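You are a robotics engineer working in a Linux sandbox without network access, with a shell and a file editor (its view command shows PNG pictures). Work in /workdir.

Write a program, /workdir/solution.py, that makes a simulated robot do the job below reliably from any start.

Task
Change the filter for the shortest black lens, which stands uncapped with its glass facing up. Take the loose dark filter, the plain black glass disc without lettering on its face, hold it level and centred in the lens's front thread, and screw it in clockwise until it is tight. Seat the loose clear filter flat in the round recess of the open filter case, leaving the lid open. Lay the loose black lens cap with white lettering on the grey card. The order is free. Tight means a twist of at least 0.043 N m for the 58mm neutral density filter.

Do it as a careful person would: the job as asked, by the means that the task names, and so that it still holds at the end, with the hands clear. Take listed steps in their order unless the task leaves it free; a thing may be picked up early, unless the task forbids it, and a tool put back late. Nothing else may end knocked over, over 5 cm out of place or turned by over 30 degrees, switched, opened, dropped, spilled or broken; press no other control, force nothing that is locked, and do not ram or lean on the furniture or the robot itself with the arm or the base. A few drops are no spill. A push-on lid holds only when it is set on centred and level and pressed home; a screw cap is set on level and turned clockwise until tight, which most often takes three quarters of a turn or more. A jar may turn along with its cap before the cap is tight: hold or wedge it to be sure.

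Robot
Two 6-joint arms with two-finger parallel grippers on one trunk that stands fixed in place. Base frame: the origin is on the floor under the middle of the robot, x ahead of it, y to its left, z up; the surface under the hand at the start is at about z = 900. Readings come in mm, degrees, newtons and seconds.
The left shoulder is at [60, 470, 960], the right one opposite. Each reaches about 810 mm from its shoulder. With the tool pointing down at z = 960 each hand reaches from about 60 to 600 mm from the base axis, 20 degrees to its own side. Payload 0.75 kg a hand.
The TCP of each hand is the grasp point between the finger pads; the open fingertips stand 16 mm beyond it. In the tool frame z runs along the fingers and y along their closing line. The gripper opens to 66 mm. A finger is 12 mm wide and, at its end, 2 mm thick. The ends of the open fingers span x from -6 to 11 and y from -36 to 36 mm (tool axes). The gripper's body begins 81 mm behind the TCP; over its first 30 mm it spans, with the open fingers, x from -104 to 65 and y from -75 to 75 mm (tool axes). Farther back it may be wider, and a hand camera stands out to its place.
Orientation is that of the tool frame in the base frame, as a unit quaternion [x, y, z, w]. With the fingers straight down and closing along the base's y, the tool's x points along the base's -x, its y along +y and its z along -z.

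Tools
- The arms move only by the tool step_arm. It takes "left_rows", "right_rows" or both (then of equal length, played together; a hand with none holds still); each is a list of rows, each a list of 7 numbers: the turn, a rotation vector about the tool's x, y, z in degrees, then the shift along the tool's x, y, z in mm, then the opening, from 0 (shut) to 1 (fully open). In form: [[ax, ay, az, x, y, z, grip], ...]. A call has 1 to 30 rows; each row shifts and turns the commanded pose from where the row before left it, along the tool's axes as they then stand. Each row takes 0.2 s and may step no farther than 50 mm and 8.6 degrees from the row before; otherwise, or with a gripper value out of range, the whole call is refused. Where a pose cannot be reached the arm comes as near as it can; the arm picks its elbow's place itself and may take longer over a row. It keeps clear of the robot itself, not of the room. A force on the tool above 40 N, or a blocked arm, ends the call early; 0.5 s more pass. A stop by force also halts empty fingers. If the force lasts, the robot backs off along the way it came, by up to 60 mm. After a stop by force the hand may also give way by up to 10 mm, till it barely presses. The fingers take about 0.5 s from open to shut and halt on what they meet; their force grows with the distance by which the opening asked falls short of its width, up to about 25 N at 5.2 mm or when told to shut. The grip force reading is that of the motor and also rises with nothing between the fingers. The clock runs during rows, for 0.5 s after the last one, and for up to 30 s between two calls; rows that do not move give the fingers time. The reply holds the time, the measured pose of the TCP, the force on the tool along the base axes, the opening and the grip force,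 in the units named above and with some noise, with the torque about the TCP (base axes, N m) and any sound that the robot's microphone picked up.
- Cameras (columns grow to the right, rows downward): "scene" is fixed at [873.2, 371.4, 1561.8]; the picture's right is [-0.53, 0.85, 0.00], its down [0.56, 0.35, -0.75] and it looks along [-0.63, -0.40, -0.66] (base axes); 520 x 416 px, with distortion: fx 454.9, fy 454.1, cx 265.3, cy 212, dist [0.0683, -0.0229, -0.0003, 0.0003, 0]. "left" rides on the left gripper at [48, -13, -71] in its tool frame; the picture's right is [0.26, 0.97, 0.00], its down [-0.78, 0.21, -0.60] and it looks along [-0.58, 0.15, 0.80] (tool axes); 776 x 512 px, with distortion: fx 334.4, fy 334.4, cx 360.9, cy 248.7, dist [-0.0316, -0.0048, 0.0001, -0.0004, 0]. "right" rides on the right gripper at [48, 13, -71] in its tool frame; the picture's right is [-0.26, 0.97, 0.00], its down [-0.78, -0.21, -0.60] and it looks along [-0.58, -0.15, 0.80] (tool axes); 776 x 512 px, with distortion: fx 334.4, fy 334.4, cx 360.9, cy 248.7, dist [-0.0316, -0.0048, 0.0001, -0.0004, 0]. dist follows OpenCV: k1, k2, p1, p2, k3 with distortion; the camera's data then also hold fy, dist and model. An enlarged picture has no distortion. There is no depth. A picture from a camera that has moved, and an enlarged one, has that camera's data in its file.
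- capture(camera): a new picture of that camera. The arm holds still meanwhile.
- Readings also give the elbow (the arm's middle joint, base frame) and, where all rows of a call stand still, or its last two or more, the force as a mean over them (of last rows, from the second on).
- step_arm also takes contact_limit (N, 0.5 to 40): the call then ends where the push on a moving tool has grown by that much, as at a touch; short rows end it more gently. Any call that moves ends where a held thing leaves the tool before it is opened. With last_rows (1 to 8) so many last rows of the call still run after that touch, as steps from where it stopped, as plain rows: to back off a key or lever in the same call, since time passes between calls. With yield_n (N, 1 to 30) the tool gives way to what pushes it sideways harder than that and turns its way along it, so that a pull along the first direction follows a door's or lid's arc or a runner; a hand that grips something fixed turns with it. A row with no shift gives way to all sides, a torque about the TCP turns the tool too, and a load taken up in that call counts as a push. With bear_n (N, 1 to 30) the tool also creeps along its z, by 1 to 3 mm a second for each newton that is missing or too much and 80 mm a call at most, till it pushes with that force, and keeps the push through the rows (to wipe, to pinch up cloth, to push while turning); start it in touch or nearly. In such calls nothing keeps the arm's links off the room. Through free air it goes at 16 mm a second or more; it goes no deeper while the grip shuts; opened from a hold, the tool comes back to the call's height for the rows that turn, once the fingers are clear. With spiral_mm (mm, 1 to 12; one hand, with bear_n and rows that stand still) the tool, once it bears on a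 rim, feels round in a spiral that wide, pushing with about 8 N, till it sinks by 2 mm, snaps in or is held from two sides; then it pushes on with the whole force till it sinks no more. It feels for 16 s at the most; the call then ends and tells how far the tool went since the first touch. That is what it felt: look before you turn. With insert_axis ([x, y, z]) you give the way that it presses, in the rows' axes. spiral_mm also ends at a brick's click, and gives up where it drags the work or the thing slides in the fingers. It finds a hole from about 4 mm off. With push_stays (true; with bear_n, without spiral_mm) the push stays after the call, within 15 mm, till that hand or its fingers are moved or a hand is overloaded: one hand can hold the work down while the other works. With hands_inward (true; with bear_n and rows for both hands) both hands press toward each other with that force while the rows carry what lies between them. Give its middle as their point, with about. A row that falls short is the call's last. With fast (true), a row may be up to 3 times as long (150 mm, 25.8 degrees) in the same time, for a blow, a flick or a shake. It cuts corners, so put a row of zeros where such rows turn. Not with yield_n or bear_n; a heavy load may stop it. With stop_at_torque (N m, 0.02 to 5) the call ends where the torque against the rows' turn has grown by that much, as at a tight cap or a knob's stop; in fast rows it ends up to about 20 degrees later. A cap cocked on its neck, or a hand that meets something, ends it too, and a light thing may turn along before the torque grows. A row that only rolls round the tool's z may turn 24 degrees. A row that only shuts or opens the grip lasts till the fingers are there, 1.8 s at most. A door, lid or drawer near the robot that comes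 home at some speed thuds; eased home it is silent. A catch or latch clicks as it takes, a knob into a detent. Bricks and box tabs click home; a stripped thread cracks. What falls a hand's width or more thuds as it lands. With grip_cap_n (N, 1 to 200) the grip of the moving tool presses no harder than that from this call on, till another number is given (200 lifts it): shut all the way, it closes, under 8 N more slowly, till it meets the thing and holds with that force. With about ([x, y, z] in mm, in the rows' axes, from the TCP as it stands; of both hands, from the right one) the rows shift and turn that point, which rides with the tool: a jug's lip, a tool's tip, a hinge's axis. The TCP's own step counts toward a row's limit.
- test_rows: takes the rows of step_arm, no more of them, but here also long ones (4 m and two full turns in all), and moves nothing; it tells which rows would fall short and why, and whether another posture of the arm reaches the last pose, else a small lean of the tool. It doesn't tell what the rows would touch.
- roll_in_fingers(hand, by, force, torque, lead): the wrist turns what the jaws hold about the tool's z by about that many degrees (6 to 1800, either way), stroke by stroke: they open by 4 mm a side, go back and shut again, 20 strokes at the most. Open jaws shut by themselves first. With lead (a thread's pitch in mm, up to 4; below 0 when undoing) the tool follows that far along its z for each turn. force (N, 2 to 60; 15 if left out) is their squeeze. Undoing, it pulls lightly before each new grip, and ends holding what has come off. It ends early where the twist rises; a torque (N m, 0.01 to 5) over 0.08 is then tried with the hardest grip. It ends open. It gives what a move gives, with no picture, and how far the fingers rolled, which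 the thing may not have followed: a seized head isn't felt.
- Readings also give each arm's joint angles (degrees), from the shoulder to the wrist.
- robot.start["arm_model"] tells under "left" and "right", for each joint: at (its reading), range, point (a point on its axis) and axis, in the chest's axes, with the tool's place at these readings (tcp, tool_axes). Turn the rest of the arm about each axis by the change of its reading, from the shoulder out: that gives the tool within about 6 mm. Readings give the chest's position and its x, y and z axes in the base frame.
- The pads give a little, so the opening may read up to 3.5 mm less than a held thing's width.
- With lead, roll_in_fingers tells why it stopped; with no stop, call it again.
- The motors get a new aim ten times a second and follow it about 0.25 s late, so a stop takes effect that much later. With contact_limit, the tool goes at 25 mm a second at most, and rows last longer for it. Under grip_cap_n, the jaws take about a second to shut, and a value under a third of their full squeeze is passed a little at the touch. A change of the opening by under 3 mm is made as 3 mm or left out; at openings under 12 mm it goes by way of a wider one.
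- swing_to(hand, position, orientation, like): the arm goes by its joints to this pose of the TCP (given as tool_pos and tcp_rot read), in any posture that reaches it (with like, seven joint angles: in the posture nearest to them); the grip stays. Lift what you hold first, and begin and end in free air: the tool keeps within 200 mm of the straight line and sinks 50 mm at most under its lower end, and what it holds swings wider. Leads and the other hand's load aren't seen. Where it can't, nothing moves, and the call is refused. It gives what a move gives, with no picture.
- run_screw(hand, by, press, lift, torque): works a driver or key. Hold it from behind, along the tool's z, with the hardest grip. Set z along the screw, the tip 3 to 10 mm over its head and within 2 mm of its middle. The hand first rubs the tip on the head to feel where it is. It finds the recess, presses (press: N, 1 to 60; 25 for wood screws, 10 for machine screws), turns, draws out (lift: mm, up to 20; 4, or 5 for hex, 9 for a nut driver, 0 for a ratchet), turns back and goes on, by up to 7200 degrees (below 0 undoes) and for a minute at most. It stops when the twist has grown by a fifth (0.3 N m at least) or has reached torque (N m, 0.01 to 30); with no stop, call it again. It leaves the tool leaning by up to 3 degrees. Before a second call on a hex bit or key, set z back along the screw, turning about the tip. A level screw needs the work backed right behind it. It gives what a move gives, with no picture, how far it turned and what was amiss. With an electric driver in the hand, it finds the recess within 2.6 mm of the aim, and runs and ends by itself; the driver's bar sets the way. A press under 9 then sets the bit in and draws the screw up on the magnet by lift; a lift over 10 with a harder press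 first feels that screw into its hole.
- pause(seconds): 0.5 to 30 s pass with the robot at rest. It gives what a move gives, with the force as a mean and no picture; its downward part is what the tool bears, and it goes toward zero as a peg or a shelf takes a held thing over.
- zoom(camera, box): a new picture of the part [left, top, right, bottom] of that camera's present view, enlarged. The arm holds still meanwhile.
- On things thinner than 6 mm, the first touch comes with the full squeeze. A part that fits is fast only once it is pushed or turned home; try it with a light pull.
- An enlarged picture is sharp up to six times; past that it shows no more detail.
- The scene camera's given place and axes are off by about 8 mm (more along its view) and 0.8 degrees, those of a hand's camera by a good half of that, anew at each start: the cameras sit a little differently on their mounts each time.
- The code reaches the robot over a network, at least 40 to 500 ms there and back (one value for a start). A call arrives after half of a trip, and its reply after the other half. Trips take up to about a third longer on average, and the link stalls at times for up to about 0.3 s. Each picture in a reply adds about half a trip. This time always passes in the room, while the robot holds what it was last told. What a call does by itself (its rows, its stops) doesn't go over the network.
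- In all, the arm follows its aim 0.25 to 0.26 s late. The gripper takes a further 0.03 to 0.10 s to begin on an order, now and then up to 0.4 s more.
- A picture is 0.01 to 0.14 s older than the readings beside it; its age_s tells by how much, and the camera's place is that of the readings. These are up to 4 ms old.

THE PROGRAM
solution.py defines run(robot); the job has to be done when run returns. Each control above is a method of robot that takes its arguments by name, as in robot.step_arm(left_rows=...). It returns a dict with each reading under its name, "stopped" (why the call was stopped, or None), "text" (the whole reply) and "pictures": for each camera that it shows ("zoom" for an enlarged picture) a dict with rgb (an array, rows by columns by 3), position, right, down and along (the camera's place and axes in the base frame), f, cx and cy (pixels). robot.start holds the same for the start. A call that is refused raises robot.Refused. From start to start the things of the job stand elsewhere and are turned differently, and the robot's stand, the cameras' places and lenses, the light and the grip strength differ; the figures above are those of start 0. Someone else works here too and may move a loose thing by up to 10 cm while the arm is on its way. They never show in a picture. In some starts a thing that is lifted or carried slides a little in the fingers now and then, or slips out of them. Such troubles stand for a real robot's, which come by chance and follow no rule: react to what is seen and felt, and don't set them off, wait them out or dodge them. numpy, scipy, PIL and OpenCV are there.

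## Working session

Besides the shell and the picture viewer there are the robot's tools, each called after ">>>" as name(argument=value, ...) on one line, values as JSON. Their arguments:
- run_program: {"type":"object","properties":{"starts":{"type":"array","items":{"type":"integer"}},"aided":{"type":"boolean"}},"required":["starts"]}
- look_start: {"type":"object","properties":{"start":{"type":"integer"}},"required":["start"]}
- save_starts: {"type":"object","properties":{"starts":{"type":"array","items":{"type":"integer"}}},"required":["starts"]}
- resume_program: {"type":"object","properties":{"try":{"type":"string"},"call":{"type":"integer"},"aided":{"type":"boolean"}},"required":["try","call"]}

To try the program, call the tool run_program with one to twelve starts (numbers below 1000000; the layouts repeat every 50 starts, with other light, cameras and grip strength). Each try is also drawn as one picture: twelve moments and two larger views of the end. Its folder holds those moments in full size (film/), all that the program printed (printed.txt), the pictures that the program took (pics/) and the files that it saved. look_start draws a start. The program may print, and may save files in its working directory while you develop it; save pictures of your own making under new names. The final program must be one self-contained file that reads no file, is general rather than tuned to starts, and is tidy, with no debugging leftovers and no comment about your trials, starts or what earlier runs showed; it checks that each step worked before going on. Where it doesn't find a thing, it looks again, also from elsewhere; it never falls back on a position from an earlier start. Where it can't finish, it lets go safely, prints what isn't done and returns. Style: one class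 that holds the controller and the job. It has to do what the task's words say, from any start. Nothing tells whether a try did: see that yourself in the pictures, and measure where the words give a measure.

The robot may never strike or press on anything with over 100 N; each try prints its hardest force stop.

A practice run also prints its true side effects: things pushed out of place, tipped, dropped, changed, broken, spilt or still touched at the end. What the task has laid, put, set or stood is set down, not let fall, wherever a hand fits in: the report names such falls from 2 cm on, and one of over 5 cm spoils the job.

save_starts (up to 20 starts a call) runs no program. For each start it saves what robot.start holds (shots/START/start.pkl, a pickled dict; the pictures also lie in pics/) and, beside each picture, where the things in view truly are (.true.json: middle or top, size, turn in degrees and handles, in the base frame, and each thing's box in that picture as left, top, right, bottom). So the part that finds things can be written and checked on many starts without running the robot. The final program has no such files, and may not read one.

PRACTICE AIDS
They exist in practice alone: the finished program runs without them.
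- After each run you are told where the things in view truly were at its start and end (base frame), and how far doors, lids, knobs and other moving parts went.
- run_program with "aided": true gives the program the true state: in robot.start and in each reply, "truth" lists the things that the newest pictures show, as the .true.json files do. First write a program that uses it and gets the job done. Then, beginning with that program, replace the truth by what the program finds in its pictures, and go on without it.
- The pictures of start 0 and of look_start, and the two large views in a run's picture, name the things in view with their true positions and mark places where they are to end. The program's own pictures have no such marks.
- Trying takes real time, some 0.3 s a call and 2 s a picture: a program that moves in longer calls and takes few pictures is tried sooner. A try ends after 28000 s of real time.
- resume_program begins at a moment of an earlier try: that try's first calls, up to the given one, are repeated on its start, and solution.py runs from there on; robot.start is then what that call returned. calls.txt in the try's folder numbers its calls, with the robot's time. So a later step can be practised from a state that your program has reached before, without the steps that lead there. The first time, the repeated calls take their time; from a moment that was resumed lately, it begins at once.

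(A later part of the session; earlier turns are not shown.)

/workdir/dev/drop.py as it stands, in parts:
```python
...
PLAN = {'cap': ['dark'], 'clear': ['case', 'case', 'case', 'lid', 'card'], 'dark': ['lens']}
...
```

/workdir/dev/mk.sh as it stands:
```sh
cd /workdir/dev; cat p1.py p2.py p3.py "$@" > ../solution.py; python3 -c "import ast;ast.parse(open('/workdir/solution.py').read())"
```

```bash
cd /workdir && awk '$2>280 && $2<480' runs/043_start8840/calls.txt | tr '\n' ';'; echo; ls runs/043_start8840/pics/*.png | sed 's/.*\///' | tr '\n' ' '
```

```text
144 280.1 s swing_to;145 282.9 s step_arm;146 283.9 s swing_to;147 284.1 s zoom;148 286.9 s step_arm;149 287.8 s swing_to;150 288.7 s swing_to;151 291.1 s step_arm;152 292.8 s step_arm;153 293.8 s swing_to;154 294.0 s zoom;155 296.9 s step_arm;156 297.8 s swing_to;157 302.3 s step_arm;158 303.2 s swing_to;159 306.2 s step_arm;160 307.1 s swing_to;161 309.6 s step_arm;162 310.6 s swing_to;163 312.1 s step_arm;164 315.3 s step_arm;165 316.2 s swing_to;166 319.1 s step_arm;167 320.1 s swing_to;168 320.2 s capture;169 322.8 s step_arm;170 323.7 s swing_to;171 323.9 s capture;172 329.1 s step_arm;173 330.0 s swing_to;174 330.2 s capture;175 335.2 s step_arm;176 336.2 s swing_to;177 336.4 s capture;178 338.2 s step_arm;179 339.2 s swing_to;180 342.1 s step_arm;181 343.0 s swing_to;182 343.2 s zoom;183 345.9 s step_arm;184 346.8 s swing_to;185 347.7 s swing_to;186 348.8 s swing_to;187 349.7 s swing_to;188 350.6 s swing_to;189 351.6 s swing_to;190 352.6 s swing_to;191 354.9 s step_arm;192 356.7 s step_arm;193 357.6 s swing_to;194 357.9 s zoom;195 361.0 s step_arm;196 361.9 s swing_to;197 363.9 s step_arm;198 365.4 s step_arm;199 366.3 s swing_to;200 366.5 s capture;201 371.4 s step_arm;202 372.3 s swing_to;203 372.5 s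 capture;204 377.4 s step_arm;205 378.3 s swing_to;206 378.5 s capture;207 380.4 s step_arm;208 381.3 s swing_to;209 384.2 s step_arm;210 385.2 s swing_to;211 385.4 s zoom;212 388.1 s step_arm;213 389.0 s swing_to;214 390.0 s swing_to;215 391.0 s swing_to;216 391.9 s swing_to;217 392.8 s swing_to;218 393.8 s swing_to;219 394.7 s swing_to;220 397.1 s step_arm;221 398.8 s step_arm;222 399.8 s swing_to;223 400.0 s zoom;224 402.8 s step_arm;225 403.8 s swing_to;226 408.5 s step_arm;227 409.5 s swing_to;228 412.6 s step_arm;229 413.6 s swing_to;230 415.5 s step_arm;231 416.4 s swing_to;232 417.3 s swing_to;233 419.2 s step_arm;234 422.2 s step_arm;235 423.1 s swing_to;236 423.4 s capture;237 426.0 s step_arm;238 427.0 s swing_to;239 427.2 s capture;240 432.4 s step_arm;241 433.3 s swing_to;242 433.5 s capture;243 437.8 s step_arm;244 438.7 s swing_to;245 438.9 s capture;246 442.8 s step_arm;247 443.7 s swing_to;248 443.9 s zoom;249 449.8 s step_arm;250 450.8 s swing_to;251 451.1 s zoom;252 456.3 s step_arm;253 457.3 s swing_to;254 460.0 s step_arm;255 460.9 s swing_to;256 461.1 s zoom;257 463.8 s step_arm;258 464.7 s swing_to;259 467.2 s step_arm;260 468.7 s step_arm;261 469.6 s swing_to;262 469.8 s zoom;263 471.1 s swing_to;264 472.0 s swing_to;265 473.6 s step_arm;266 474.5 s swing_to;267 475.5 s swing_to;268 476.4 s swing_to;269 478.1 s step_arm;
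000_left.png 000_right.png 000_scene.png 009_left.png 012_left.png 017_left.png 020_zoom.png 021_left.png 022_zoom.png 027_left.png 028_zoom.png 034_left.png 035_zoom.png 039_left.png 040_zoom.png 044_left.png 045_zoom.png 049_left.png 050_zoom.png 054_left.png 055_zoom.png 059_left.png 066_right.png 070_zoom.png 071_right.png 072_zoom.png 076_right.png 077_zoom.png 082_right.png 083_zoom.png 087_right.png 088_zoom.png 091_right.png 092_zoom.png 096_right.png 097_zoom.png 101_right.png 102_zoom.png 106_right.png 112_left.png 118_right.png 124_zoom.png 132_left.png 138_right.png 144_zoom.png 154_zoom.png 173_left.png 179_zoom.png 186_zoom.png 202_left.png 205_left.png 208_left.png 212_left.png 217_zoom.png 230_zoom.png 236_left.png 239_left.png 243_left.png 248_zoom.png 261_zoom.png 275_left.png 278_left.png 281_left.png 284_left.png 287_zoom.png 291_zoom.png 296_zoom.png 302_zoom.png 315_zoom.png 318_zoom.png 324_right.png 328_zoom.png 334_right.png 340_zoom.png 348_zoom.png 358_zoom.png 378_zoom.png 398_zoom.png 429_zoom.png 
```

```bash
cd /workdir && cat > dev/peek.py <<'E'
def run(robot):
    s=robot.start
    print({k:s[k] for k in s if k.startswith('left') and 'joint' not in k and 'elbow' not in k}, s.get('stopped'))
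    print(s['text'][:600])
    for i in range(2):
        r=robot.capture(camera='left' if i else 'scene')
        for t in r.get('truth',[]):
            if t['name'] in('58mm UV filter','58mm UV filter case'): print({k:t[k] for k in t if k not in('box','handles')})
E
cp dev/peek.py solution.py; python3 - <<'E'
import cv2,numpy as np
fs=['217_zoom','230_zoom','236_left','239_left','243_left','248_zoom','261_zoom','275_left','278_left','281_left','287_zoom','291_zoom','296_zoom','302_zoom','315_zoom','318_zoom']
T=[]
for f in fs:
    im=cv2.imread('/workdir/runs/043_start8840/pics/%s.png'%f); im=cv2.resize(im,(388,256),interpolation=cv2.INTER_AREA); cv2.putText(im,f,(4,14),0,.5,(0,0,255),1); T.append(im)
cv2.imwrite('/workdir/v/m.png',np.vstack([np.hstack(T[i:i+4]) for i in range(0,16,4)]))
E
```

```text
(no output)
```

View /workdir/v/m.png

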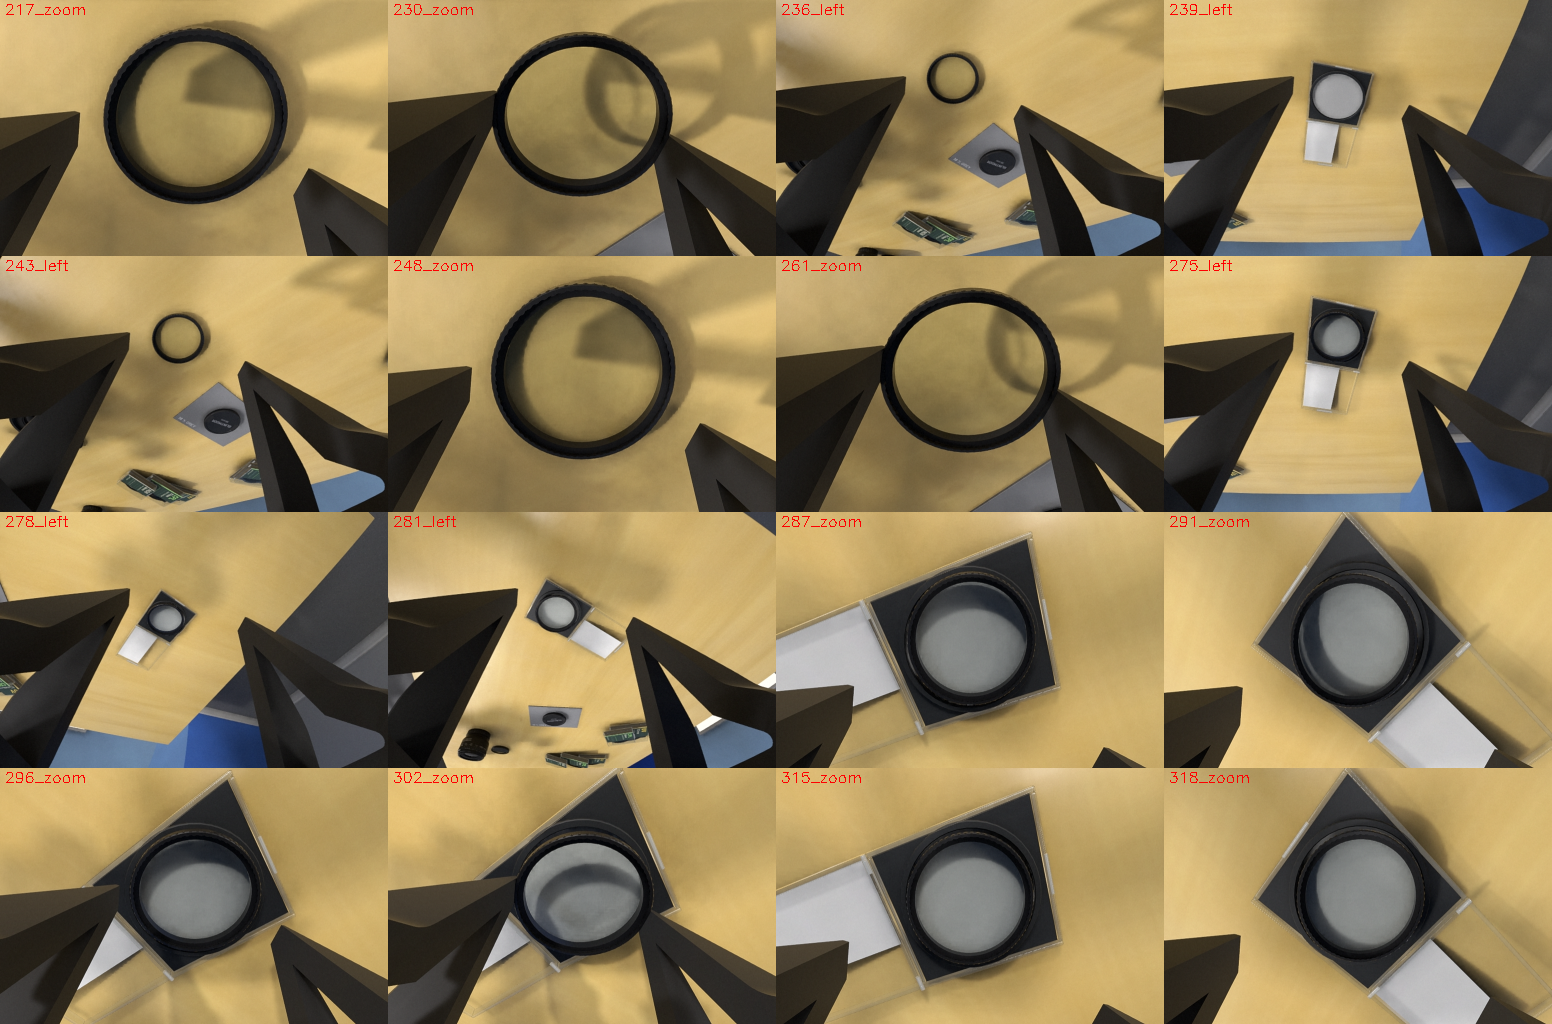

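>>> resume_program(try="043_start8840", call=228, aided=true)

```text
start 8840: the program ran to its end; ended at 413 s after 2 calls; force stops 0; side effects: filter uv58 was dropped, not set down; picture: runs/044_start8840/film.png
truly, at the start (base frame, mm): standard prime lens middle [380.0, -120.0, 936.0], turned -90.0 degrees; 58mm UV filter middle [405.0, 72.0, 903.0], turned 101.0 degrees; 58mm UV filter case top [486.0, 345.0, 903.0], turned 77.0 degrees; standard prime front cap middle [282.0, -199.0, 904.0], turned 159.0 degrees; plastic grey card middle [565.0, 48.0, 901.0], turned 14.0 degrees; standard lens focus ring middle [380.0, -120.0, 949.0], turned to 0.0 degrees (shut 0.0, open 110.0); standard prime rear cap middle [380.0, -120.0, 907.0], turned -90.0 degrees; 58mm neutral density filter middle [450.0, -220.0, 903.0], turned -90.0 degrees; 58mm UV filter case middle [486.0, 345.0, 904.0], turned 77.0 degrees; 58mm UV filter case lid middle [563.0, 327.0, 905.0], turned to 175.0 degrees (shut 0.0, open 175.0); 58mm neutral density filter case lid middle [650.0, -227.0, 922.0], turned to -0.0 degrees (shut 0.0, open 175.0); 58mm neutral density filter case middle [652.0, -227.0, 913.0], turned -71.0 degrees
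truly, at the end (base frame, mm): standard prime lens middle [380.0, -120.0, 936.0], turned -90.0 degrees; 58mm UV filter middle [484.0, 344.0, 908.0], turned 173.0 degrees; 58mm UV filter case top [486.0, 345.0, 903.0], turned 77.0 degrees; standard prime front cap middle [565.0, 48.0, 906.0], turned -152.0 degrees; plastic grey card middle [566.0, 47.0, 901.0], turned 14.0 degrees; 58mm UV filter case middle [486.0, 345.0, 904.0], turned 77.0 degrees; 58mm UV filter case lid middle [563.0, 327.0, 905.0], turned to 175.0 degrees (shut 0.0, open 175.0); 58mm neutral density filter middle [450.0, -220.0, 903.0], turned -90.0 degrees; standard prime focus switch middle [385.0, -158.0, 931.0], slid to 0.0 (shut 0.0, open 4.0); standard lens focus ring middle [380.0, -120.0, 949.0], turned to 0.0 degrees (shut 0.0, open 110.0); 58mm polarizing filter case lid middle [757.0, 38.0, 926.0], turned to -0.0 degrees (shut 0.0, open 175.0); 58mm polarizer ring middle [757.0, 37.0, 923.0], turned to 0.0 degrees (shut 0.0, open 360.0); 58mm polarizing filter middle [757.0, 37.0, 919.0], turned -28.0 degrees; 58mm polarizing filter case middle [757.0, 37.0, 917.0], turned -53.0 degrees; standard prime rear cap middle [380.0, -120.0, 907.0], turned -90.0 degrees; 82mm UV filter case lid middle [794.0, 35.0, 912.0], turned to -0.0 degrees (shut 0.0, open 175.0)
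truly, parts that move: standard lens focus ring turns from 0 (shut) to 110 (open) degrees: 0 at the start, 0 to 0 on the way, 0 at the end; 58mm UV filter case lid turns from 0 (shut) to 175 (open) degrees: 175 at the start, 175 to 175 on the way, 175 at the end; 58mm neutral density filter case lid turns from 0 (shut) to 175 (open) degrees: -0 at the start, -0 to -0 on the way, -0 at the end; 58mm polarizing filter case lid turns from 0 (shut) to 175 (open) degrees: -0 at the start, -0 to -0 on the way, -0 at the end; 58mm polarizer ring turns from 0 (shut) to 360 (open) degrees: 0 at the start, 0 to 0 on the way, 0 at the end; 82mm UV filter case lid turns from 0 (shut) to 175 (open) degrees: -0 at the start, -0 to -0 on the way, -0 at the end; 77mm polarizing filter case lid turns from 0 (shut) to 175 (open) degrees: -0 at the start, -0 to -0 on the way, -0 at the end; 77mm polarizer ring turns from 0 (shut) to 360 (open) degrees: -0 at the start, -0 to -0 on the way, -0 at the end
{'left_tool_pos': [487.7, 347.4, 985.9], 'left_tcp_rot': [-0.288, 0.958, 0.006, 0.0], 'left_wrist_force': [-3.4, 1.2, -1.2], 'left_moment': [-0.19, -0.29, 0.0], 'left_finger_gap': 6.7, 'left_grip_force': 0.1} stopped in row 7 (left hand): the held thing left the tool; the commanded pose is now the measured one
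time_s: 412.6
left_tool_pos: [487.7, 347.4, 985.9]
left_tcp_rot: [-0.288, 0.958, 0.006, 0.0]
left_wrist_force: [-3.4, 1.2, -1.2]
left_moment: [-0.19, -0.29, 0.0]
left_finger_gap: 6.7
left_grip_force: 0.1
left_joint angles: [16.2, 17.9, 0.0, 80.0, -0.5, 82.4, 49.8]
left_elbow: [203.1, 428.2, 1227.0]
right_tool_pos: [251.7, -456.8, 1125.2]
right_tcp_rot: [-0.035, 0.999, 0.033, -0.003]
right_wrist_force: [-0.3, -0.4, -0.7]
right_moment: [-0.02, -0.02, 0.01]
right_finger_gap: 66.1
right_grip_force: 0.0
right_joint angles: [0.0, -29.8, 0.0, 105.5, 3.9, 104.8, -3.1]
right_elbow: [-37.9, -470.1, 1249
{'name': '58mm UV filter', 'centre': [484.0, 344.0, 908.0], 'size': [60.0, 60.0, 7.0], 'yaw': 173.0, 'tilt': 3, 'foot_top_z': [903.0, 914.0]}
{'name': '58mm UV filter case', 'top': [486.0, 345.0, 903.0], 'size': [67.0, 74.0], 'yaw': 77.0}
{'name': '58mm UV filter case', 'centre': [486.0, 345.0, 904.0], 'size': [71.0, 78.0, 7.0], 'yaw': 77.0, 'tilt': 0, 'foot_top_z': [900.0, 907.0]}
{'name': '58mm UV filter', 'centre': [484.0, 344.0, 908.0], 'size': [60.0, 60.0, 7.0], 'yaw': 173.0, 'tilt': 3, 'foot_top_z': [903.0, 914.0]}
{'name': '58mm UV filter case', 'top': [486.0, 345.0, 903.0], 'size': [67.0, 74.0], 'yaw': 77.0}
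{'name': '58mm UV filter case', 'centre': [486.0, 345.0, 904.0], 'size': [71.0, 78.0, 7.0], 'yaw': 77.0, 'tilt': 0, 'foot_top_z': [900.0, 907.0]}
```

```bash
cd /workdir
sh dev/mk.sh; cat dev/plan.py | head -70; cat dev/rp.py | head -40; cat dev/drop.py
```

```text
exec(open('/workdir/dev/rp.py').read())
sys.path.insert(0,'/workdir'); from tab import truth
import time
for s in range(50):
    class R: start=pickle.load(open('/workdir/shots/%d/start.pkl'%s,'rb'))
    j=FilterChange(R); th=truth(s); t0=time.time()
    if NM['case'] not in th: continue
    for n in NM: j.places[n]=SimpleNamespace(spot=on_table(th[NM[n]]['centre']),yaw=th[NM[n]]['yaw'])
    j.wood=MIDDLE[...,0]>th[NM['lens']]['centre'][0]-145
    out='%2d'%s
    for name,tgt in (('cap','card'),('clear','case'),('dark','lens')):
        try:
            T=j.places[tgt].spot+UP*RIMS[tgt].height; spot=j.places[name].spot
            takers=[(j.nearest_arm('lens'),0)] if name=='dark' else j.ways(name,T,tgt)
            able=[(a,l) for a,l in takers if j.way_in(a,name,spot,l) is not None]
            if able: out+=' | %s %s%d'%(name,able[0][0].name[0],able[0][1])
            else:
                b,g=j.bare_spot(name,j.ways(name,spot),takers); able=[(a,l) for a,l in takers if j.way_in(a,name,b,l) is not None]
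                out+=' | %s %s%d via %s %s%d'%(name,g[0].name[0],g[1],b[:2].astype(int),able[0][0].name[0],able[0][1])
            j.places[name].spot=on_table(T)
        except Setback as e: out+=' | %s FAIL %s'%(name,e)
    print(out,'%.1fs'%(time.time()-t0))
import pickle,sys,numpy as np
exec(open('/workdir/dev/p1.py').read()+open('/workdir/dev/p2.py').read()+open('/workdir/dev/p3.py').read())
np.set_printoptions(suppress=True,linewidth=220,precision=2)
NM={'dark':'58mm neutral density filter','clear':'58mm UV filter','cap':'standard prime front cap','case':'58mm UV filter case','lens':'standard prime lens','card':'plastic grey card'}
def load(d): return pickle.load(open(d+'/log.pkl','rb'))
def state(L,i):
    """a job whose arms are as they were at call i (after it)"""
    class R: start=L[0][2]
    j=FilterChange(R)
    x=L[min(i+1,len(L)-1)][3]
    for a in j.arms:
        a.errors=L[i][3]['errors'][a.name]; a.q=x['q'][a.name]; a.calibrated=bool(np.any(a.errors))
    return j
def pic_of(L,i):
    o=L[i][2]['pictures']; return picture(list(o.values())[0]),list(o.values())[0]['rgb']


# ---- dev only: induced drops
_travel, _recover = FilterChange.travel, FilterChange.recover
PLAN = {'cap': ['dark'], 'clear': ['case', 'case', 'case', 'lid', 'card'], 'dark': ['lens']}
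def recover(j):
    j.recovering = True
    try: _recover(j)
    finally: j.recovering = False
def travel(j, arm, spot, axes, height=CRUISE):
    if not hasattr(j, 'rng'):
        j.rng = np.random.default_rng(int(abs(j.robot.start['left_tool_pos'][0]) * 1000) + SEED); j.left = dict(cap=0, clear=3, dark=2)
    if arm.held and not j.recovering and j.left[arm.held.name] > 0:
        name = arm.held.name
        for _ in range(20):
            on = j.rng.choice(PLAN[name]); way = heading(j.rng.uniform(0, 360))
            if on == 'lid':
                t = j.robot.truth['case']; base = j.places['case'].spot + 76 * heading(t['yaw'] + LIDYAW); r = j.rng.uniform(0, 40)
            elif on not in j.places: continue
            else:
                base = j.places[on].spot; r = j.rng.uniform(*{'lens': (2, 22), 'case': (3, 45), 'card': (30, 75)}.get(on, (10, 55)))
            to = base + r * way
            try: a = j.ways(name, to + UP * 70)
            except Setback: continue
            if not any(x is arm and l <= 12 for x, l in a): continue
            j.left[name] -= 1
            _travel(j, arm, to, attitude(bearing(arm, to), arm.held.lean), 90 if on == 'lens' and name == 'dark' else CRUISE)
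            arm.grip = 1.0; j.play(arm, np.zeros((4, 6))); arm.grip = 0.0
            j.play(arm, np.zeros((5, 6)))
            j.robot.capture(camera=arm.name)
            j.robot.say('DROP', name, 'on', on, round(r), _tr(j.robot, name))
            raise Setback('induced slip')
    _travel(j, arm, spot, axes, height)
FilterChange.travel, FilterChange.recover = travel, recover
SEED, LIDYAW = 0, -90
class Done(Exception): pass
def run_in(j, arm):
    j.release(arm); j.rise(arm); raise Done()
FilterChange.run_in = run_in
def run(robot):
    spy = Spy(robot); j = FilterChange(spy); spy.job = j
    try:
        j.look_at_scene(robot.start["pictures"]["scene"], ("lens", "case", "card"))
        for step in (j.calibrate_arms, j.lay_cap, j.seat_clear, j.screw_in_dark):
            for _ in range(12):
                try:
                    j.recover(); step(); break
                except (Setback, robot.Refused, np.linalg.LinAlgError) as e:
                    print(step.__name__, e)
                    if 'to be found' in str(e): break
    except Done: pass
    finally: spy.save()
```

>>> save_starts(starts=[8840])

```text
shots/8840: start.pkl, pics/000_scene.true.json, pics/000_right.true.json, pics/000_left.true.json
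```

```bash
cd /workdir; wc -l dev/p1.py dev/p2.py dev/p3.py solution.py
```

```text
   435 dev/p1.py
   192 dev/p2.py
   665 dev/p3.py
  1292 solution.py
  2584 total
```

```bash
cd /workdir; sed -n 1,420p dev/p3.py
```

```text
class FilterChange:
    """Moves the arms and does the job; a step that doesn't go as it should raises RuntimeError and is begun anew."""

    def __init__(self, robot):
        self.robot, self.readings = robot, {}
        self.places = {}                     # where the things on the table were last seen
        self.origins = {}                    # where each disc was picked up
        self.wood = np.zeros(MIDDLE.shape[:2], bool)      # where the table's top has been seen
        self.lens = on_table((0, 0))         # the lens's foot, as last measured from close by
        self.lens_seen_by = None             # the arm that took that look, if it found the lens
        self.screwed = 0.0                   # how far the dark filter has been turned since it was set on
        self.slid = False                    # whether the lens has been slid nearer
        self.arms = [new_arm(name, robot.start) for name in SIDE]
        self.note(robot.start)

    # ------------------------------------------------------------------------------------- moving

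    def note(self, reply):
        """Keep the newest readings."""
        self.readings.update(reply)
        for arm in self.arms:
            arm.q = refine(arm, np.array(self.readings[arm.name + "_joint angles"])[JOINTS],
                           self.readings[arm.name + "_tool_pos"],
                           Rotation.from_quat(self.readings[arm.name + "_tcp_rot"]).as_matrix())
        return reply

    def command(self, arm, aim):
        """Give the joints an absolute command near where they stand; tells why they stopped, if they did."""
        position, axes, _ = forward(arm, aim)
        reply = self.note(self.robot.swing_to(hand=arm.name, position=position.tolist(),
                                              orientation=Rotation.from_matrix(axes).as_quat().tolist(),
                                              like=self.readings[arm.name + "_joint angles"]))
        arm.aim = None if reply["stopped"] else aim
        return reply["stopped"]

    def rest(self, arm, push=0.3, roll=0.0):
        """Put the command within the joints' friction, where nothing creeps; a greater push or a roll goes beyond."""
        if self.command(arm, arm.q + lead(arm, arm.q) + push * PRESS + roll * arm.spin * np.eye(6)[5]):
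            raise RuntimeError(f"the {arm.name} arm doesn't come to rest")

    def play(self, arm, rows, **options):
        """Run rows of six numbers with the arm's present opening; tells why they stopped, if they did."""
        rows = [[*map(float, row), arm.grip] for row in rows]
        for first in range(0, len(rows), 30):
            reply = self.note(self.robot.step_arm(**{arm.name + "_rows": rows[first:first + 30]}, **options))
            if reply["stopped"]:
                arm.aim = None
                return reply["stopped"]
        return None

    def move(self, arm, position, axes, pace):
        """Go straight to a true pose; tells the way each joint last turned, or None if the move was stopped."""
        if arm.aim is None:
            self.rest(arm)
        arm.parked = False
        path, ways = straight_path(arm, position, axes, pace)
        aims = path + lead(arm, path, ways)
        if np.linalg.norm(position - tool_pose(arm, arm.q)[0]) < 4 and np.abs(path[-1] - arm.q).max() < 3:
            stopped = self.command(arm, aims[-1])
        else:
            poses = [forward(arm, aim) for aim in (arm.aim, *aims)]
            arm.aim = aims[-1]
            rows = [row for ends in zip(poses, poses[1:]) for row in rows_between(*ends)]
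            stopped = self.play(arm, rows + [np.zeros(6)])
        if arm.held and not self.holds(arm):
            raise RuntimeError(f"the {arm.held.name} has slipped out")
        return None if stopped else ways[-1]

    def reach(self, arm, tip, axes, within=5.0, pace=25.0, upright=1.4):
        """Bring the fingertips within some mm of a point, or upright times that in height, correcting as needed.

        The less exact the pose has to be, the farther it keeps from the arm's full stretch, where
        friction reads as a force large enough to stop a move.
        """
        position, axes = leaning(arm, tip, axes, np.clip(5 * within, STRETCH, 25))

        def miss_by():
            now, facing = tips(arm)
            return max(np.linalg.norm((now - tip)[:2]), abs(now[2] - tip[2]) / upright,
                       0.7 * np.linalg.norm(turned(facing @ axes.T)))

        trim, hindered = arm.trim, 0
        for attempt in range(30):
            ways = self.move(arm, position, axes, pace)
            if ways is not None:
                learn_lead(arm, ways)
                if miss_by() < within * max(1, attempt / 12):
                    self.rest(arm)
                    if miss_by() < 1.2 * within * max(1, attempt / 12):
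                        return
            hindered = hindered + 1 if ways is None or miss_by() > within + 1.5 else 0
            if hindered > 4:
                break
        arm.trim = trim
        raise RuntimeError("the hand doesn't come to its place")

    def rise(self, arm, height=CRUISE):
        tip, axes = tips(arm)
        if tip[2] < TABLE + height - 10:
            self.reach(arm, on_table(tip, height), axes, pace=15.0)

    def park(self, arm):
        if not arm.parked:
            self.rise(arm)
            self.reach(arm, on_table((250, 470 * SIDE[arm.name]), 210), attitude(0), within=15.0)
            arm.parked = True

    def travel(self, arm, spot, axes, height=CRUISE):
        """Go over a spot, high above all things and with the other arm out of the way; a load goes round the lens."""
        self.park(self.arms[arm is self.arms[0]])
        self.rise(arm)
        if arm.held and "lens" in self.places:
            for corner in way_round(tips(arm)[0], spot, self.places["lens"].spot):
                self.reach(arm, on_table(corner, height), attitude(bearing(arm, corner), arm.held.lean), within=15.0)
        self.reach(arm, on_table(spot, height), axes)

    def roll(self, arm, by, pace, **options):
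        """Turn the hand clockwise about its own axis; tells how far it went."""
        start, count = arm.q[5], int(abs(by) / pace) + 1
        arm.aim = arm.aim + np.eye(6)[5] * by * arm.spin
        self.play(arm, [[0, 0, by / count, 0, 0, 0]] * count, **options)
        return arm.spin * (arm.q[5] - start)

    def twist(self, arm):
        """The torque that works against a clockwise roll, the wrist's own friction included."""
        axes = Rotation.from_quat(self.readings[arm.name + "_tcp_rot"]).as_matrix()
        return -axes[:, 2] @ self.readings[arm.name + "_moment"]

    def gap(self, arm):
        return self.readings[arm.name + "_finger_gap"]

    def holds(self, arm):
        """Whether the shut fingers stand a disc's width apart."""
        return arm.grip == 0 and 54.5 < self.gap(arm) < 63.5

    def shut(self, arm):
        arm.grip = 0.0
        self.play(arm, np.zeros((7, 6)), grip_cap_n=SQUEEZE)
        if not self.holds(arm):
            raise RuntimeError("the fingers didn't close on the disc")

    def release(self, arm):
        arm.grip, arm.held = 1.0, None
        self.play(arm, np.zeros((4, 6)))

    # ------------------------------------------------------------------------------------ looking

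    def remember(self, found, eye, axes):
        """Note where things are, and tell which; nothing is taken to have jumped farther than someone would move it."""
        noted = {}
        for name, fit in found.items():
            spot = on_plane(eye, axes, fit.centre)
            if name not in self.places or np.linalg.norm(spot - self.places[name].spot) < 140:
                noted[name], self.places[name] = fit, placed(spot, axes @ fit.axes)
        return noted

    def snap(self, arm, box=None):
        """A picture by a hand's camera, or of a part of its view; it is taken again if the arm was still settling."""
        for _ in range(3):
            reply = self.robot.zoom(camera=arm.name, box=box) if box else self.robot.capture(camera=arm.name)
            pic = picture(reply["pictures"]["zoom" if box else arm.name])
            position, axes, _ = forward(arm, arm.q)
            if abs((position + axes @ arm.eye - pic.eye)[2]) < 0.8:
                break
            self.note(self.robot.pause(seconds=0.5))
        return pic

    def close_up(self, arm, centre, size):
        """An enlarged picture of what lies within size mm of a point in the camera's frame."""
        whole = arm.camera.size
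        half = min(size * arm.camera.f[0] / centre[2] / whole[1], 0.49) * whole
        middle = np.clip(pixels(arm.camera, centre), half, whole - half)
        return self.snap(arm, np.append(middle - half, middle + half).astype(int).tolist())

    def look(self, arm, wanted=None):
        """Find the things in view; a wanted disc that has been carried may also have fallen on one of them."""
        pic = self.snap(arm)
        hide_fingers(pic, *camera_mount(arm))
        eye, axes = camera_pose(arm, arm.q)
        found = self.remember(detect(pic, eye, axes, 450, 1 if arm.calibrated else 4), eye, axes)
        if wanted in self.origins and wanted not in found:
            fit = find_fallen(pic, eye, axes, wanted, self.places[wanted].spot, found)
            if fit:
                found[wanted], self.places[wanted] = fit, placed(eye + axes @ fit.centre, axes @ fit.axes)
        if arm.calibrated:
            self.wood |= sample(pic.yellow, pixels(pic, (MIDDLE - eye) @ axes)) > 0.5 * np.nanpercentile(pic.yellow, 85)
        return found

    def look_out(self, arm, lookout):
        x, y, yaw = lookout
        self.travel(arm, (x, y * SIDE[arm.name]), attitude(yaw * SIDE[arm.name]), 190)
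        self.look(arm)

    def look_at_scene(self, raw, names):
        pic = picture(raw)
        found = detect(pic, pic.eye, pic.axes, 1500, 1)
        self.remember({name: found[name] for name in names if name in found}, pic.eye, pic.axes)

    def spot_of(self, name):
        """Where a thing was last seen; if that isn't known, both hands and the scene camera search."""
        for arm in sorted(self.arms, key=lambda arm: arm.parked):
            for lookout in LOOKOUTS:
                if name not in self.places:
                    self.look_out(arm, lookout)
        if name not in self.places:
            for arm in self.arms:
                self.park(arm)
            self.look_at_scene(self.robot.capture(camera="scene")["pictures"]["scene"], [name])
        if name not in self.places:
            raise RuntimeError(f"the {name} isn't to be found")
        return self.places[name].spot

    def taken(self, name):
        """Whether a disc has been picked up and not been seen on the table since."""
        return name in self.origins and name not in self.places

    def locate(self, arm, name):
        """Look at a thing from above, if need be from two more sides, and tell where it is now."""
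        spot = self.spot_of(name)
        for swing, short, height in ((0, 0, CRUISE), (25, 70, 160), (-70, 40, 140)):
            yaw = bearing(arm, spot) + swing
            self.travel(arm, spot - (short + RIMS[name].radius) * heading(yaw), attitude(yaw), height)
            if name in self.look(arm, name):
                return self.places[name].spot
        del self.places[name]
        raise RuntimeError(f"the {name} is no longer where it was")

    def visit(self, name):
        """Locate a thing with the arm that proves to be nearest to it; tells that arm and the spot."""
        arm = None
        for _ in range(2):
            spot = self.spot_of(name)
            nearest = min(self.arms, key=lambda arm: distance(arm, spot))
            if nearest is not arm:
                arm, spot = nearest, self.locate(nearest, name)
        return arm, spot

    def measure(self, arm, shape, spot, frame, slack, least, pic=None, **doubts):
        """Fit a shape that is thought to stand at a spot; least is the share of its outline that has to show."""
        if pic is None:
            eye, axes = camera_pose(arm, arm.q)
            pic = self.close_up(arm, (spot + UP * shape.height - eye) @ axes, shape.radius + slack + 6)
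        eye, axes = camera_pose(arm, arm.q)
        fit = fit_outline(pic, shape, (spot - eye) @ axes, axes.T @ frame, slack, **doubts)
        if fit is None or fit.share < least:
            raise RuntimeError("a thing isn't where it was expected")
        fit.pic, fit.up = pic, axes @ fit.axes[:, 2]
        fit.spot = eye + axes @ fit.centre + shape.height * (fit.up - frame[:, 2])
        return fit

    def survey(self, arm):
        """Calibrate an arm on its own fingertips and on two things that it sees from several sides."""
        marks, seen = [], []
        for lookout in LOOKOUTS:
            self.look_out(arm, lookout)
            marks = [name for name in ("dark", "clear", "case", "cap")
                     if name in self.places and distance(arm, self.places[name].spot) < 610]
            if len(marks) > 1:
                break
        for mark, swing, lean, short, height in VIEWS * 2 * bool(marks):
            if len(seen) >= len(VIEWS) and arm.fingers:
                break
            name = marks[mark % len(marks)]
            spot = self.places[name].spot
            yaw = bearing(arm, spot) + swing
            self.travel(arm, spot - short * heading(yaw), attitude(yaw, lean), height)
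            if not arm.fingers:
                eye, gaze = camera_mount(arm)
                arm.fingers = fit_fingers(self.close_up(arm, ([3, 0, 8] - eye) @ gaze, 38), eye, gaze, 12)
            rough = self.look(arm).get(name)
            if rough:
                pic = self.close_up(arm, rough.centre, RIMS[name].radius + 12)
                fit = fit_outline(pic, RIMS[name], rough.centre, rough.axes, 2.5)
                if fit and fit.share > 0.65:
                    seen.append(SimpleNamespace(name=name, q=arm.q, fit=fit))
        if len(seen) < 4 or not arm.fingers:
            raise RuntimeError(f"the {arm.name} hand saw too little to calibrate itself")
        calibrate(arm, seen)
        self.look_out(arm, LOOKOUTS[0])

    # ----------------------------------------------------------------------------------- planning

    def room(self, points, ignored):
        """How far points are from each thing that is in the way; the case's lid may lie on either side."""
        things = {name: (place.spot, *BULK[name]) for name, place in self.places.items() if name not in ignored}
        for side in (-1, 1) if "case" in things else ():
            things["lid", side] = (things["case"][0] + 78 * side * heading(self.places["case"].yaw), 50, 11)
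        heights = points[:, 2] - TABLE
        return {name: np.maximum(np.linalg.norm((points - spot)[:, :2], axis=1) - radius, heights - height).min()
                for name, (spot, radius, height) in things.items()}

    def way_in(self, arm, name, spot, lean, target=None, up=UP):
        """The attitude with this lean that leaves most room to hold a disc at a spot; None if there is none.

        The fingers close along the level line of a disc that lies aslant, and from corner to corner of the case.
        """
        options = []
        for swing in range(-150, 151, 15):
            axes = attitude(bearing(arm, spot) + swing, lean)
            position = gripping(name, spot, axes) - TIP * axes[:, 2]
            room = self.room(position + HAND @ axes.T, (name, target, "card"))
            cost = sum(max(25 - gap, 0) ** 2 for gap in room.values()) + 0.1 * abs(swing) + (250 * axes[:, 1] @ up) ** 2
            if target == "case":
                cost += 150 * np.cos(np.radians(2 * (bearing(arm, spot) + swing - self.places["case"].yaw))) ** 2
            if room.get("lens", 99) > 6:
                options.append((cost, position, axes))
        for _, position, axes in sorted(options, key=lambda option: option[0]):
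            if joints_for(arm, position + 8 * UP, axes, spare=22) is not None:
                return axes
        return None

    def ways(self, name, spot, target=None):
        """The arms and leans with which a disc can be held at a spot, the most upright first."""
        ways = [(arm, lean) for lean in LEANS for arm in sorted(self.arms, key=lambda arm: distance(arm, spot))
                if self.way_in(arm, name, spot, lean, target) is not None]
        if not ways:
            raise RuntimeError(f"no hand can hold the {name} there")
        return [(arm, lean) for arm, lean in ways if lean <= ways[0][1] + 8]

    def bare_spot(self, name, givers, takers):
        """A roomy spot on the table where one of the givers can lay a disc for one of the takers, and that giver."""
        disc = cv2.getStructuringElement(cv2.MORPH_ELLIPSE, (9, 9))
        bare = cv2.erode(self.wood.astype(np.uint8), disc, borderValue=0)
        rooms = [(min(self.room(spot[None], (name,)).values(), default=99), spot) for spot in MIDDLE[bare > 0]]
        spots = [spot for room, spot in sorted(rooms, key=lambda r: 0.02 * abs(r[1][1]) - min(r[0], 70)) if room > 36]

        def suits(spot, arm, lean):
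            axes = attitude(bearing(arm, spot), lean)
            return (joints_for(arm, spot - TIP * axes[:, 2] + 12 * UP, axes, spare=22) is not None
                    and self.way_in(arm, name, spot, lean) is not None)

        for taker in takers:
            for giver in givers:
                for spot in spots:
                    if suits(spot, *giver) and suits(spot, *taker):
                        return spot, giver
        raise RuntimeError(f"there is no free place for the {name}")

    # ----------------------------------------------------------------------------------- handling

    def grasp(self, arm, name, spot, axes, lean):
        """Close the fingers on a disc that has just been measured."""
        self.reach(arm, gripping(name, spot, axes), axes, within=0.7, pace=5.0, upright=1.0)
        self.shut(arm)
        tip, axes = tips(arm)
        arm.held = SimpleNamespace(name=name, lean=lean, foot=(spot - tip) @ axes, frame=axes.T)

    def pick(self, arm, name, lean):
        """Look at a loose disc once more, take it by its rim, and lift it if it sits well in the fingers."""
        spot, slant = self.locate(arm, name), self.places[name].slant
        axes = self.way_in(arm, name, spot, lean, up=slant[:, 2])
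        if axes is None:
            raise RuntimeError(f"the {name} is out of this hand's reach")
        self.travel(arm, spot, axes)
        self.reach(arm, gripping(name, spot, axes) + UP * (HOVER + 4), axes, within=2.0, pace=15.0)
        fit = self.measure(arm, RIMS[name], spot, slant, 5 if spot[2] == TABLE else 3, 0.45, tilt=1.0)
        if face_of(fit.pic, fit) not in (name, None):
            del self.places[name]
            raise RuntimeError(f"this is not the {name}")
        self.grasp(arm, name, fit.spot, axes, lean)
        self.origins[name] = fit.spot
        del self.places[name]
        width = self.gap(arm)
        self.rise(arm, 30)
        self.check_hold(arm)
        if self.gap(arm) > width - SLID:
            self.rise(arm)
        if self.gap(arm) <= width - SLID:
            raise RuntimeError(f"the {name} has slid to the ends of the fingers")

    def fetch(self, name, takers):
        """Get a disc into the first hand of these (arm, lean) that can take it; if none can, lay it nearer first."""
        for _ in range(2):
            spot = self.spot_of(name)
            for arm, lean in takers:
                if self.way_in(arm, name, spot, lean) is not None:
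                    self.pick(arm, name, lean)
                    return arm, lean
            between, (arm, lean) = self.bare_spot(name, self.ways(name, spot), takers)
            self.pick(arm, name, lean)
            self.set_down(arm, between)
        raise RuntimeError(f"the {name} doesn't come within reach")

    def check_hold(self, arm, pic=None):
        """Measure how a disc sits in the fingers."""
        tip, axes = tips(arm)
        held = arm.held
        fit = self.measure(arm, RIMS[held.name], tip + axes @ held.foot, axes @ held.frame, 6, 0.45, pic)
        held.foot = (fit.spot - tip) @ axes
        tilt = np.degrees(np.linalg.norm(np.cross(fit.up @ axes, held.frame[:, 2])))
        if tilt > (9 if held.name == "cap" else 4):
            raise RuntimeError(f"the {held.name} has tipped in the fingers")

    def carry(self, arm, spot, axes, within, pace=5.0, upright=1.4):
        """Bring the foot of the held disc to a spot."""
        self.reach(arm, spot - axes @ arm.held.foot, axes, within, pace, upright)

    def set_down(self, arm, spot):
        """Lay the held disc on the table or the card."""
        name, (tip, axes) = arm.held.name, tips(arm)
        if np.linalg.norm((tip - spot)[:2]) > 45:
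            axes = self.way_in(arm, name, spot, arm.held.lean)
            if axes is None:
                raise RuntimeError(f"there is no way to lay the {name} down")
            self.travel(arm, spot, axes)
        self.carry(arm, spot + UP * 12, axes, 2.5, pace=15.0)
        self.carry(arm, spot + UP * 2, axes, 2.0, pace=3.0)
        self.release(arm)
        self.places[name] = placed(on_table(spot))
        self.rise(arm)

    def lower(self, arm):
        """Let the hand sink where it is, till what it holds is borne by something."""
        for _ in range(30):
            height = tips(arm)[0][2]
            self.rest(arm, push=1.6)
            if height - tips(arm)[0][2] < 1.0:
                return
```

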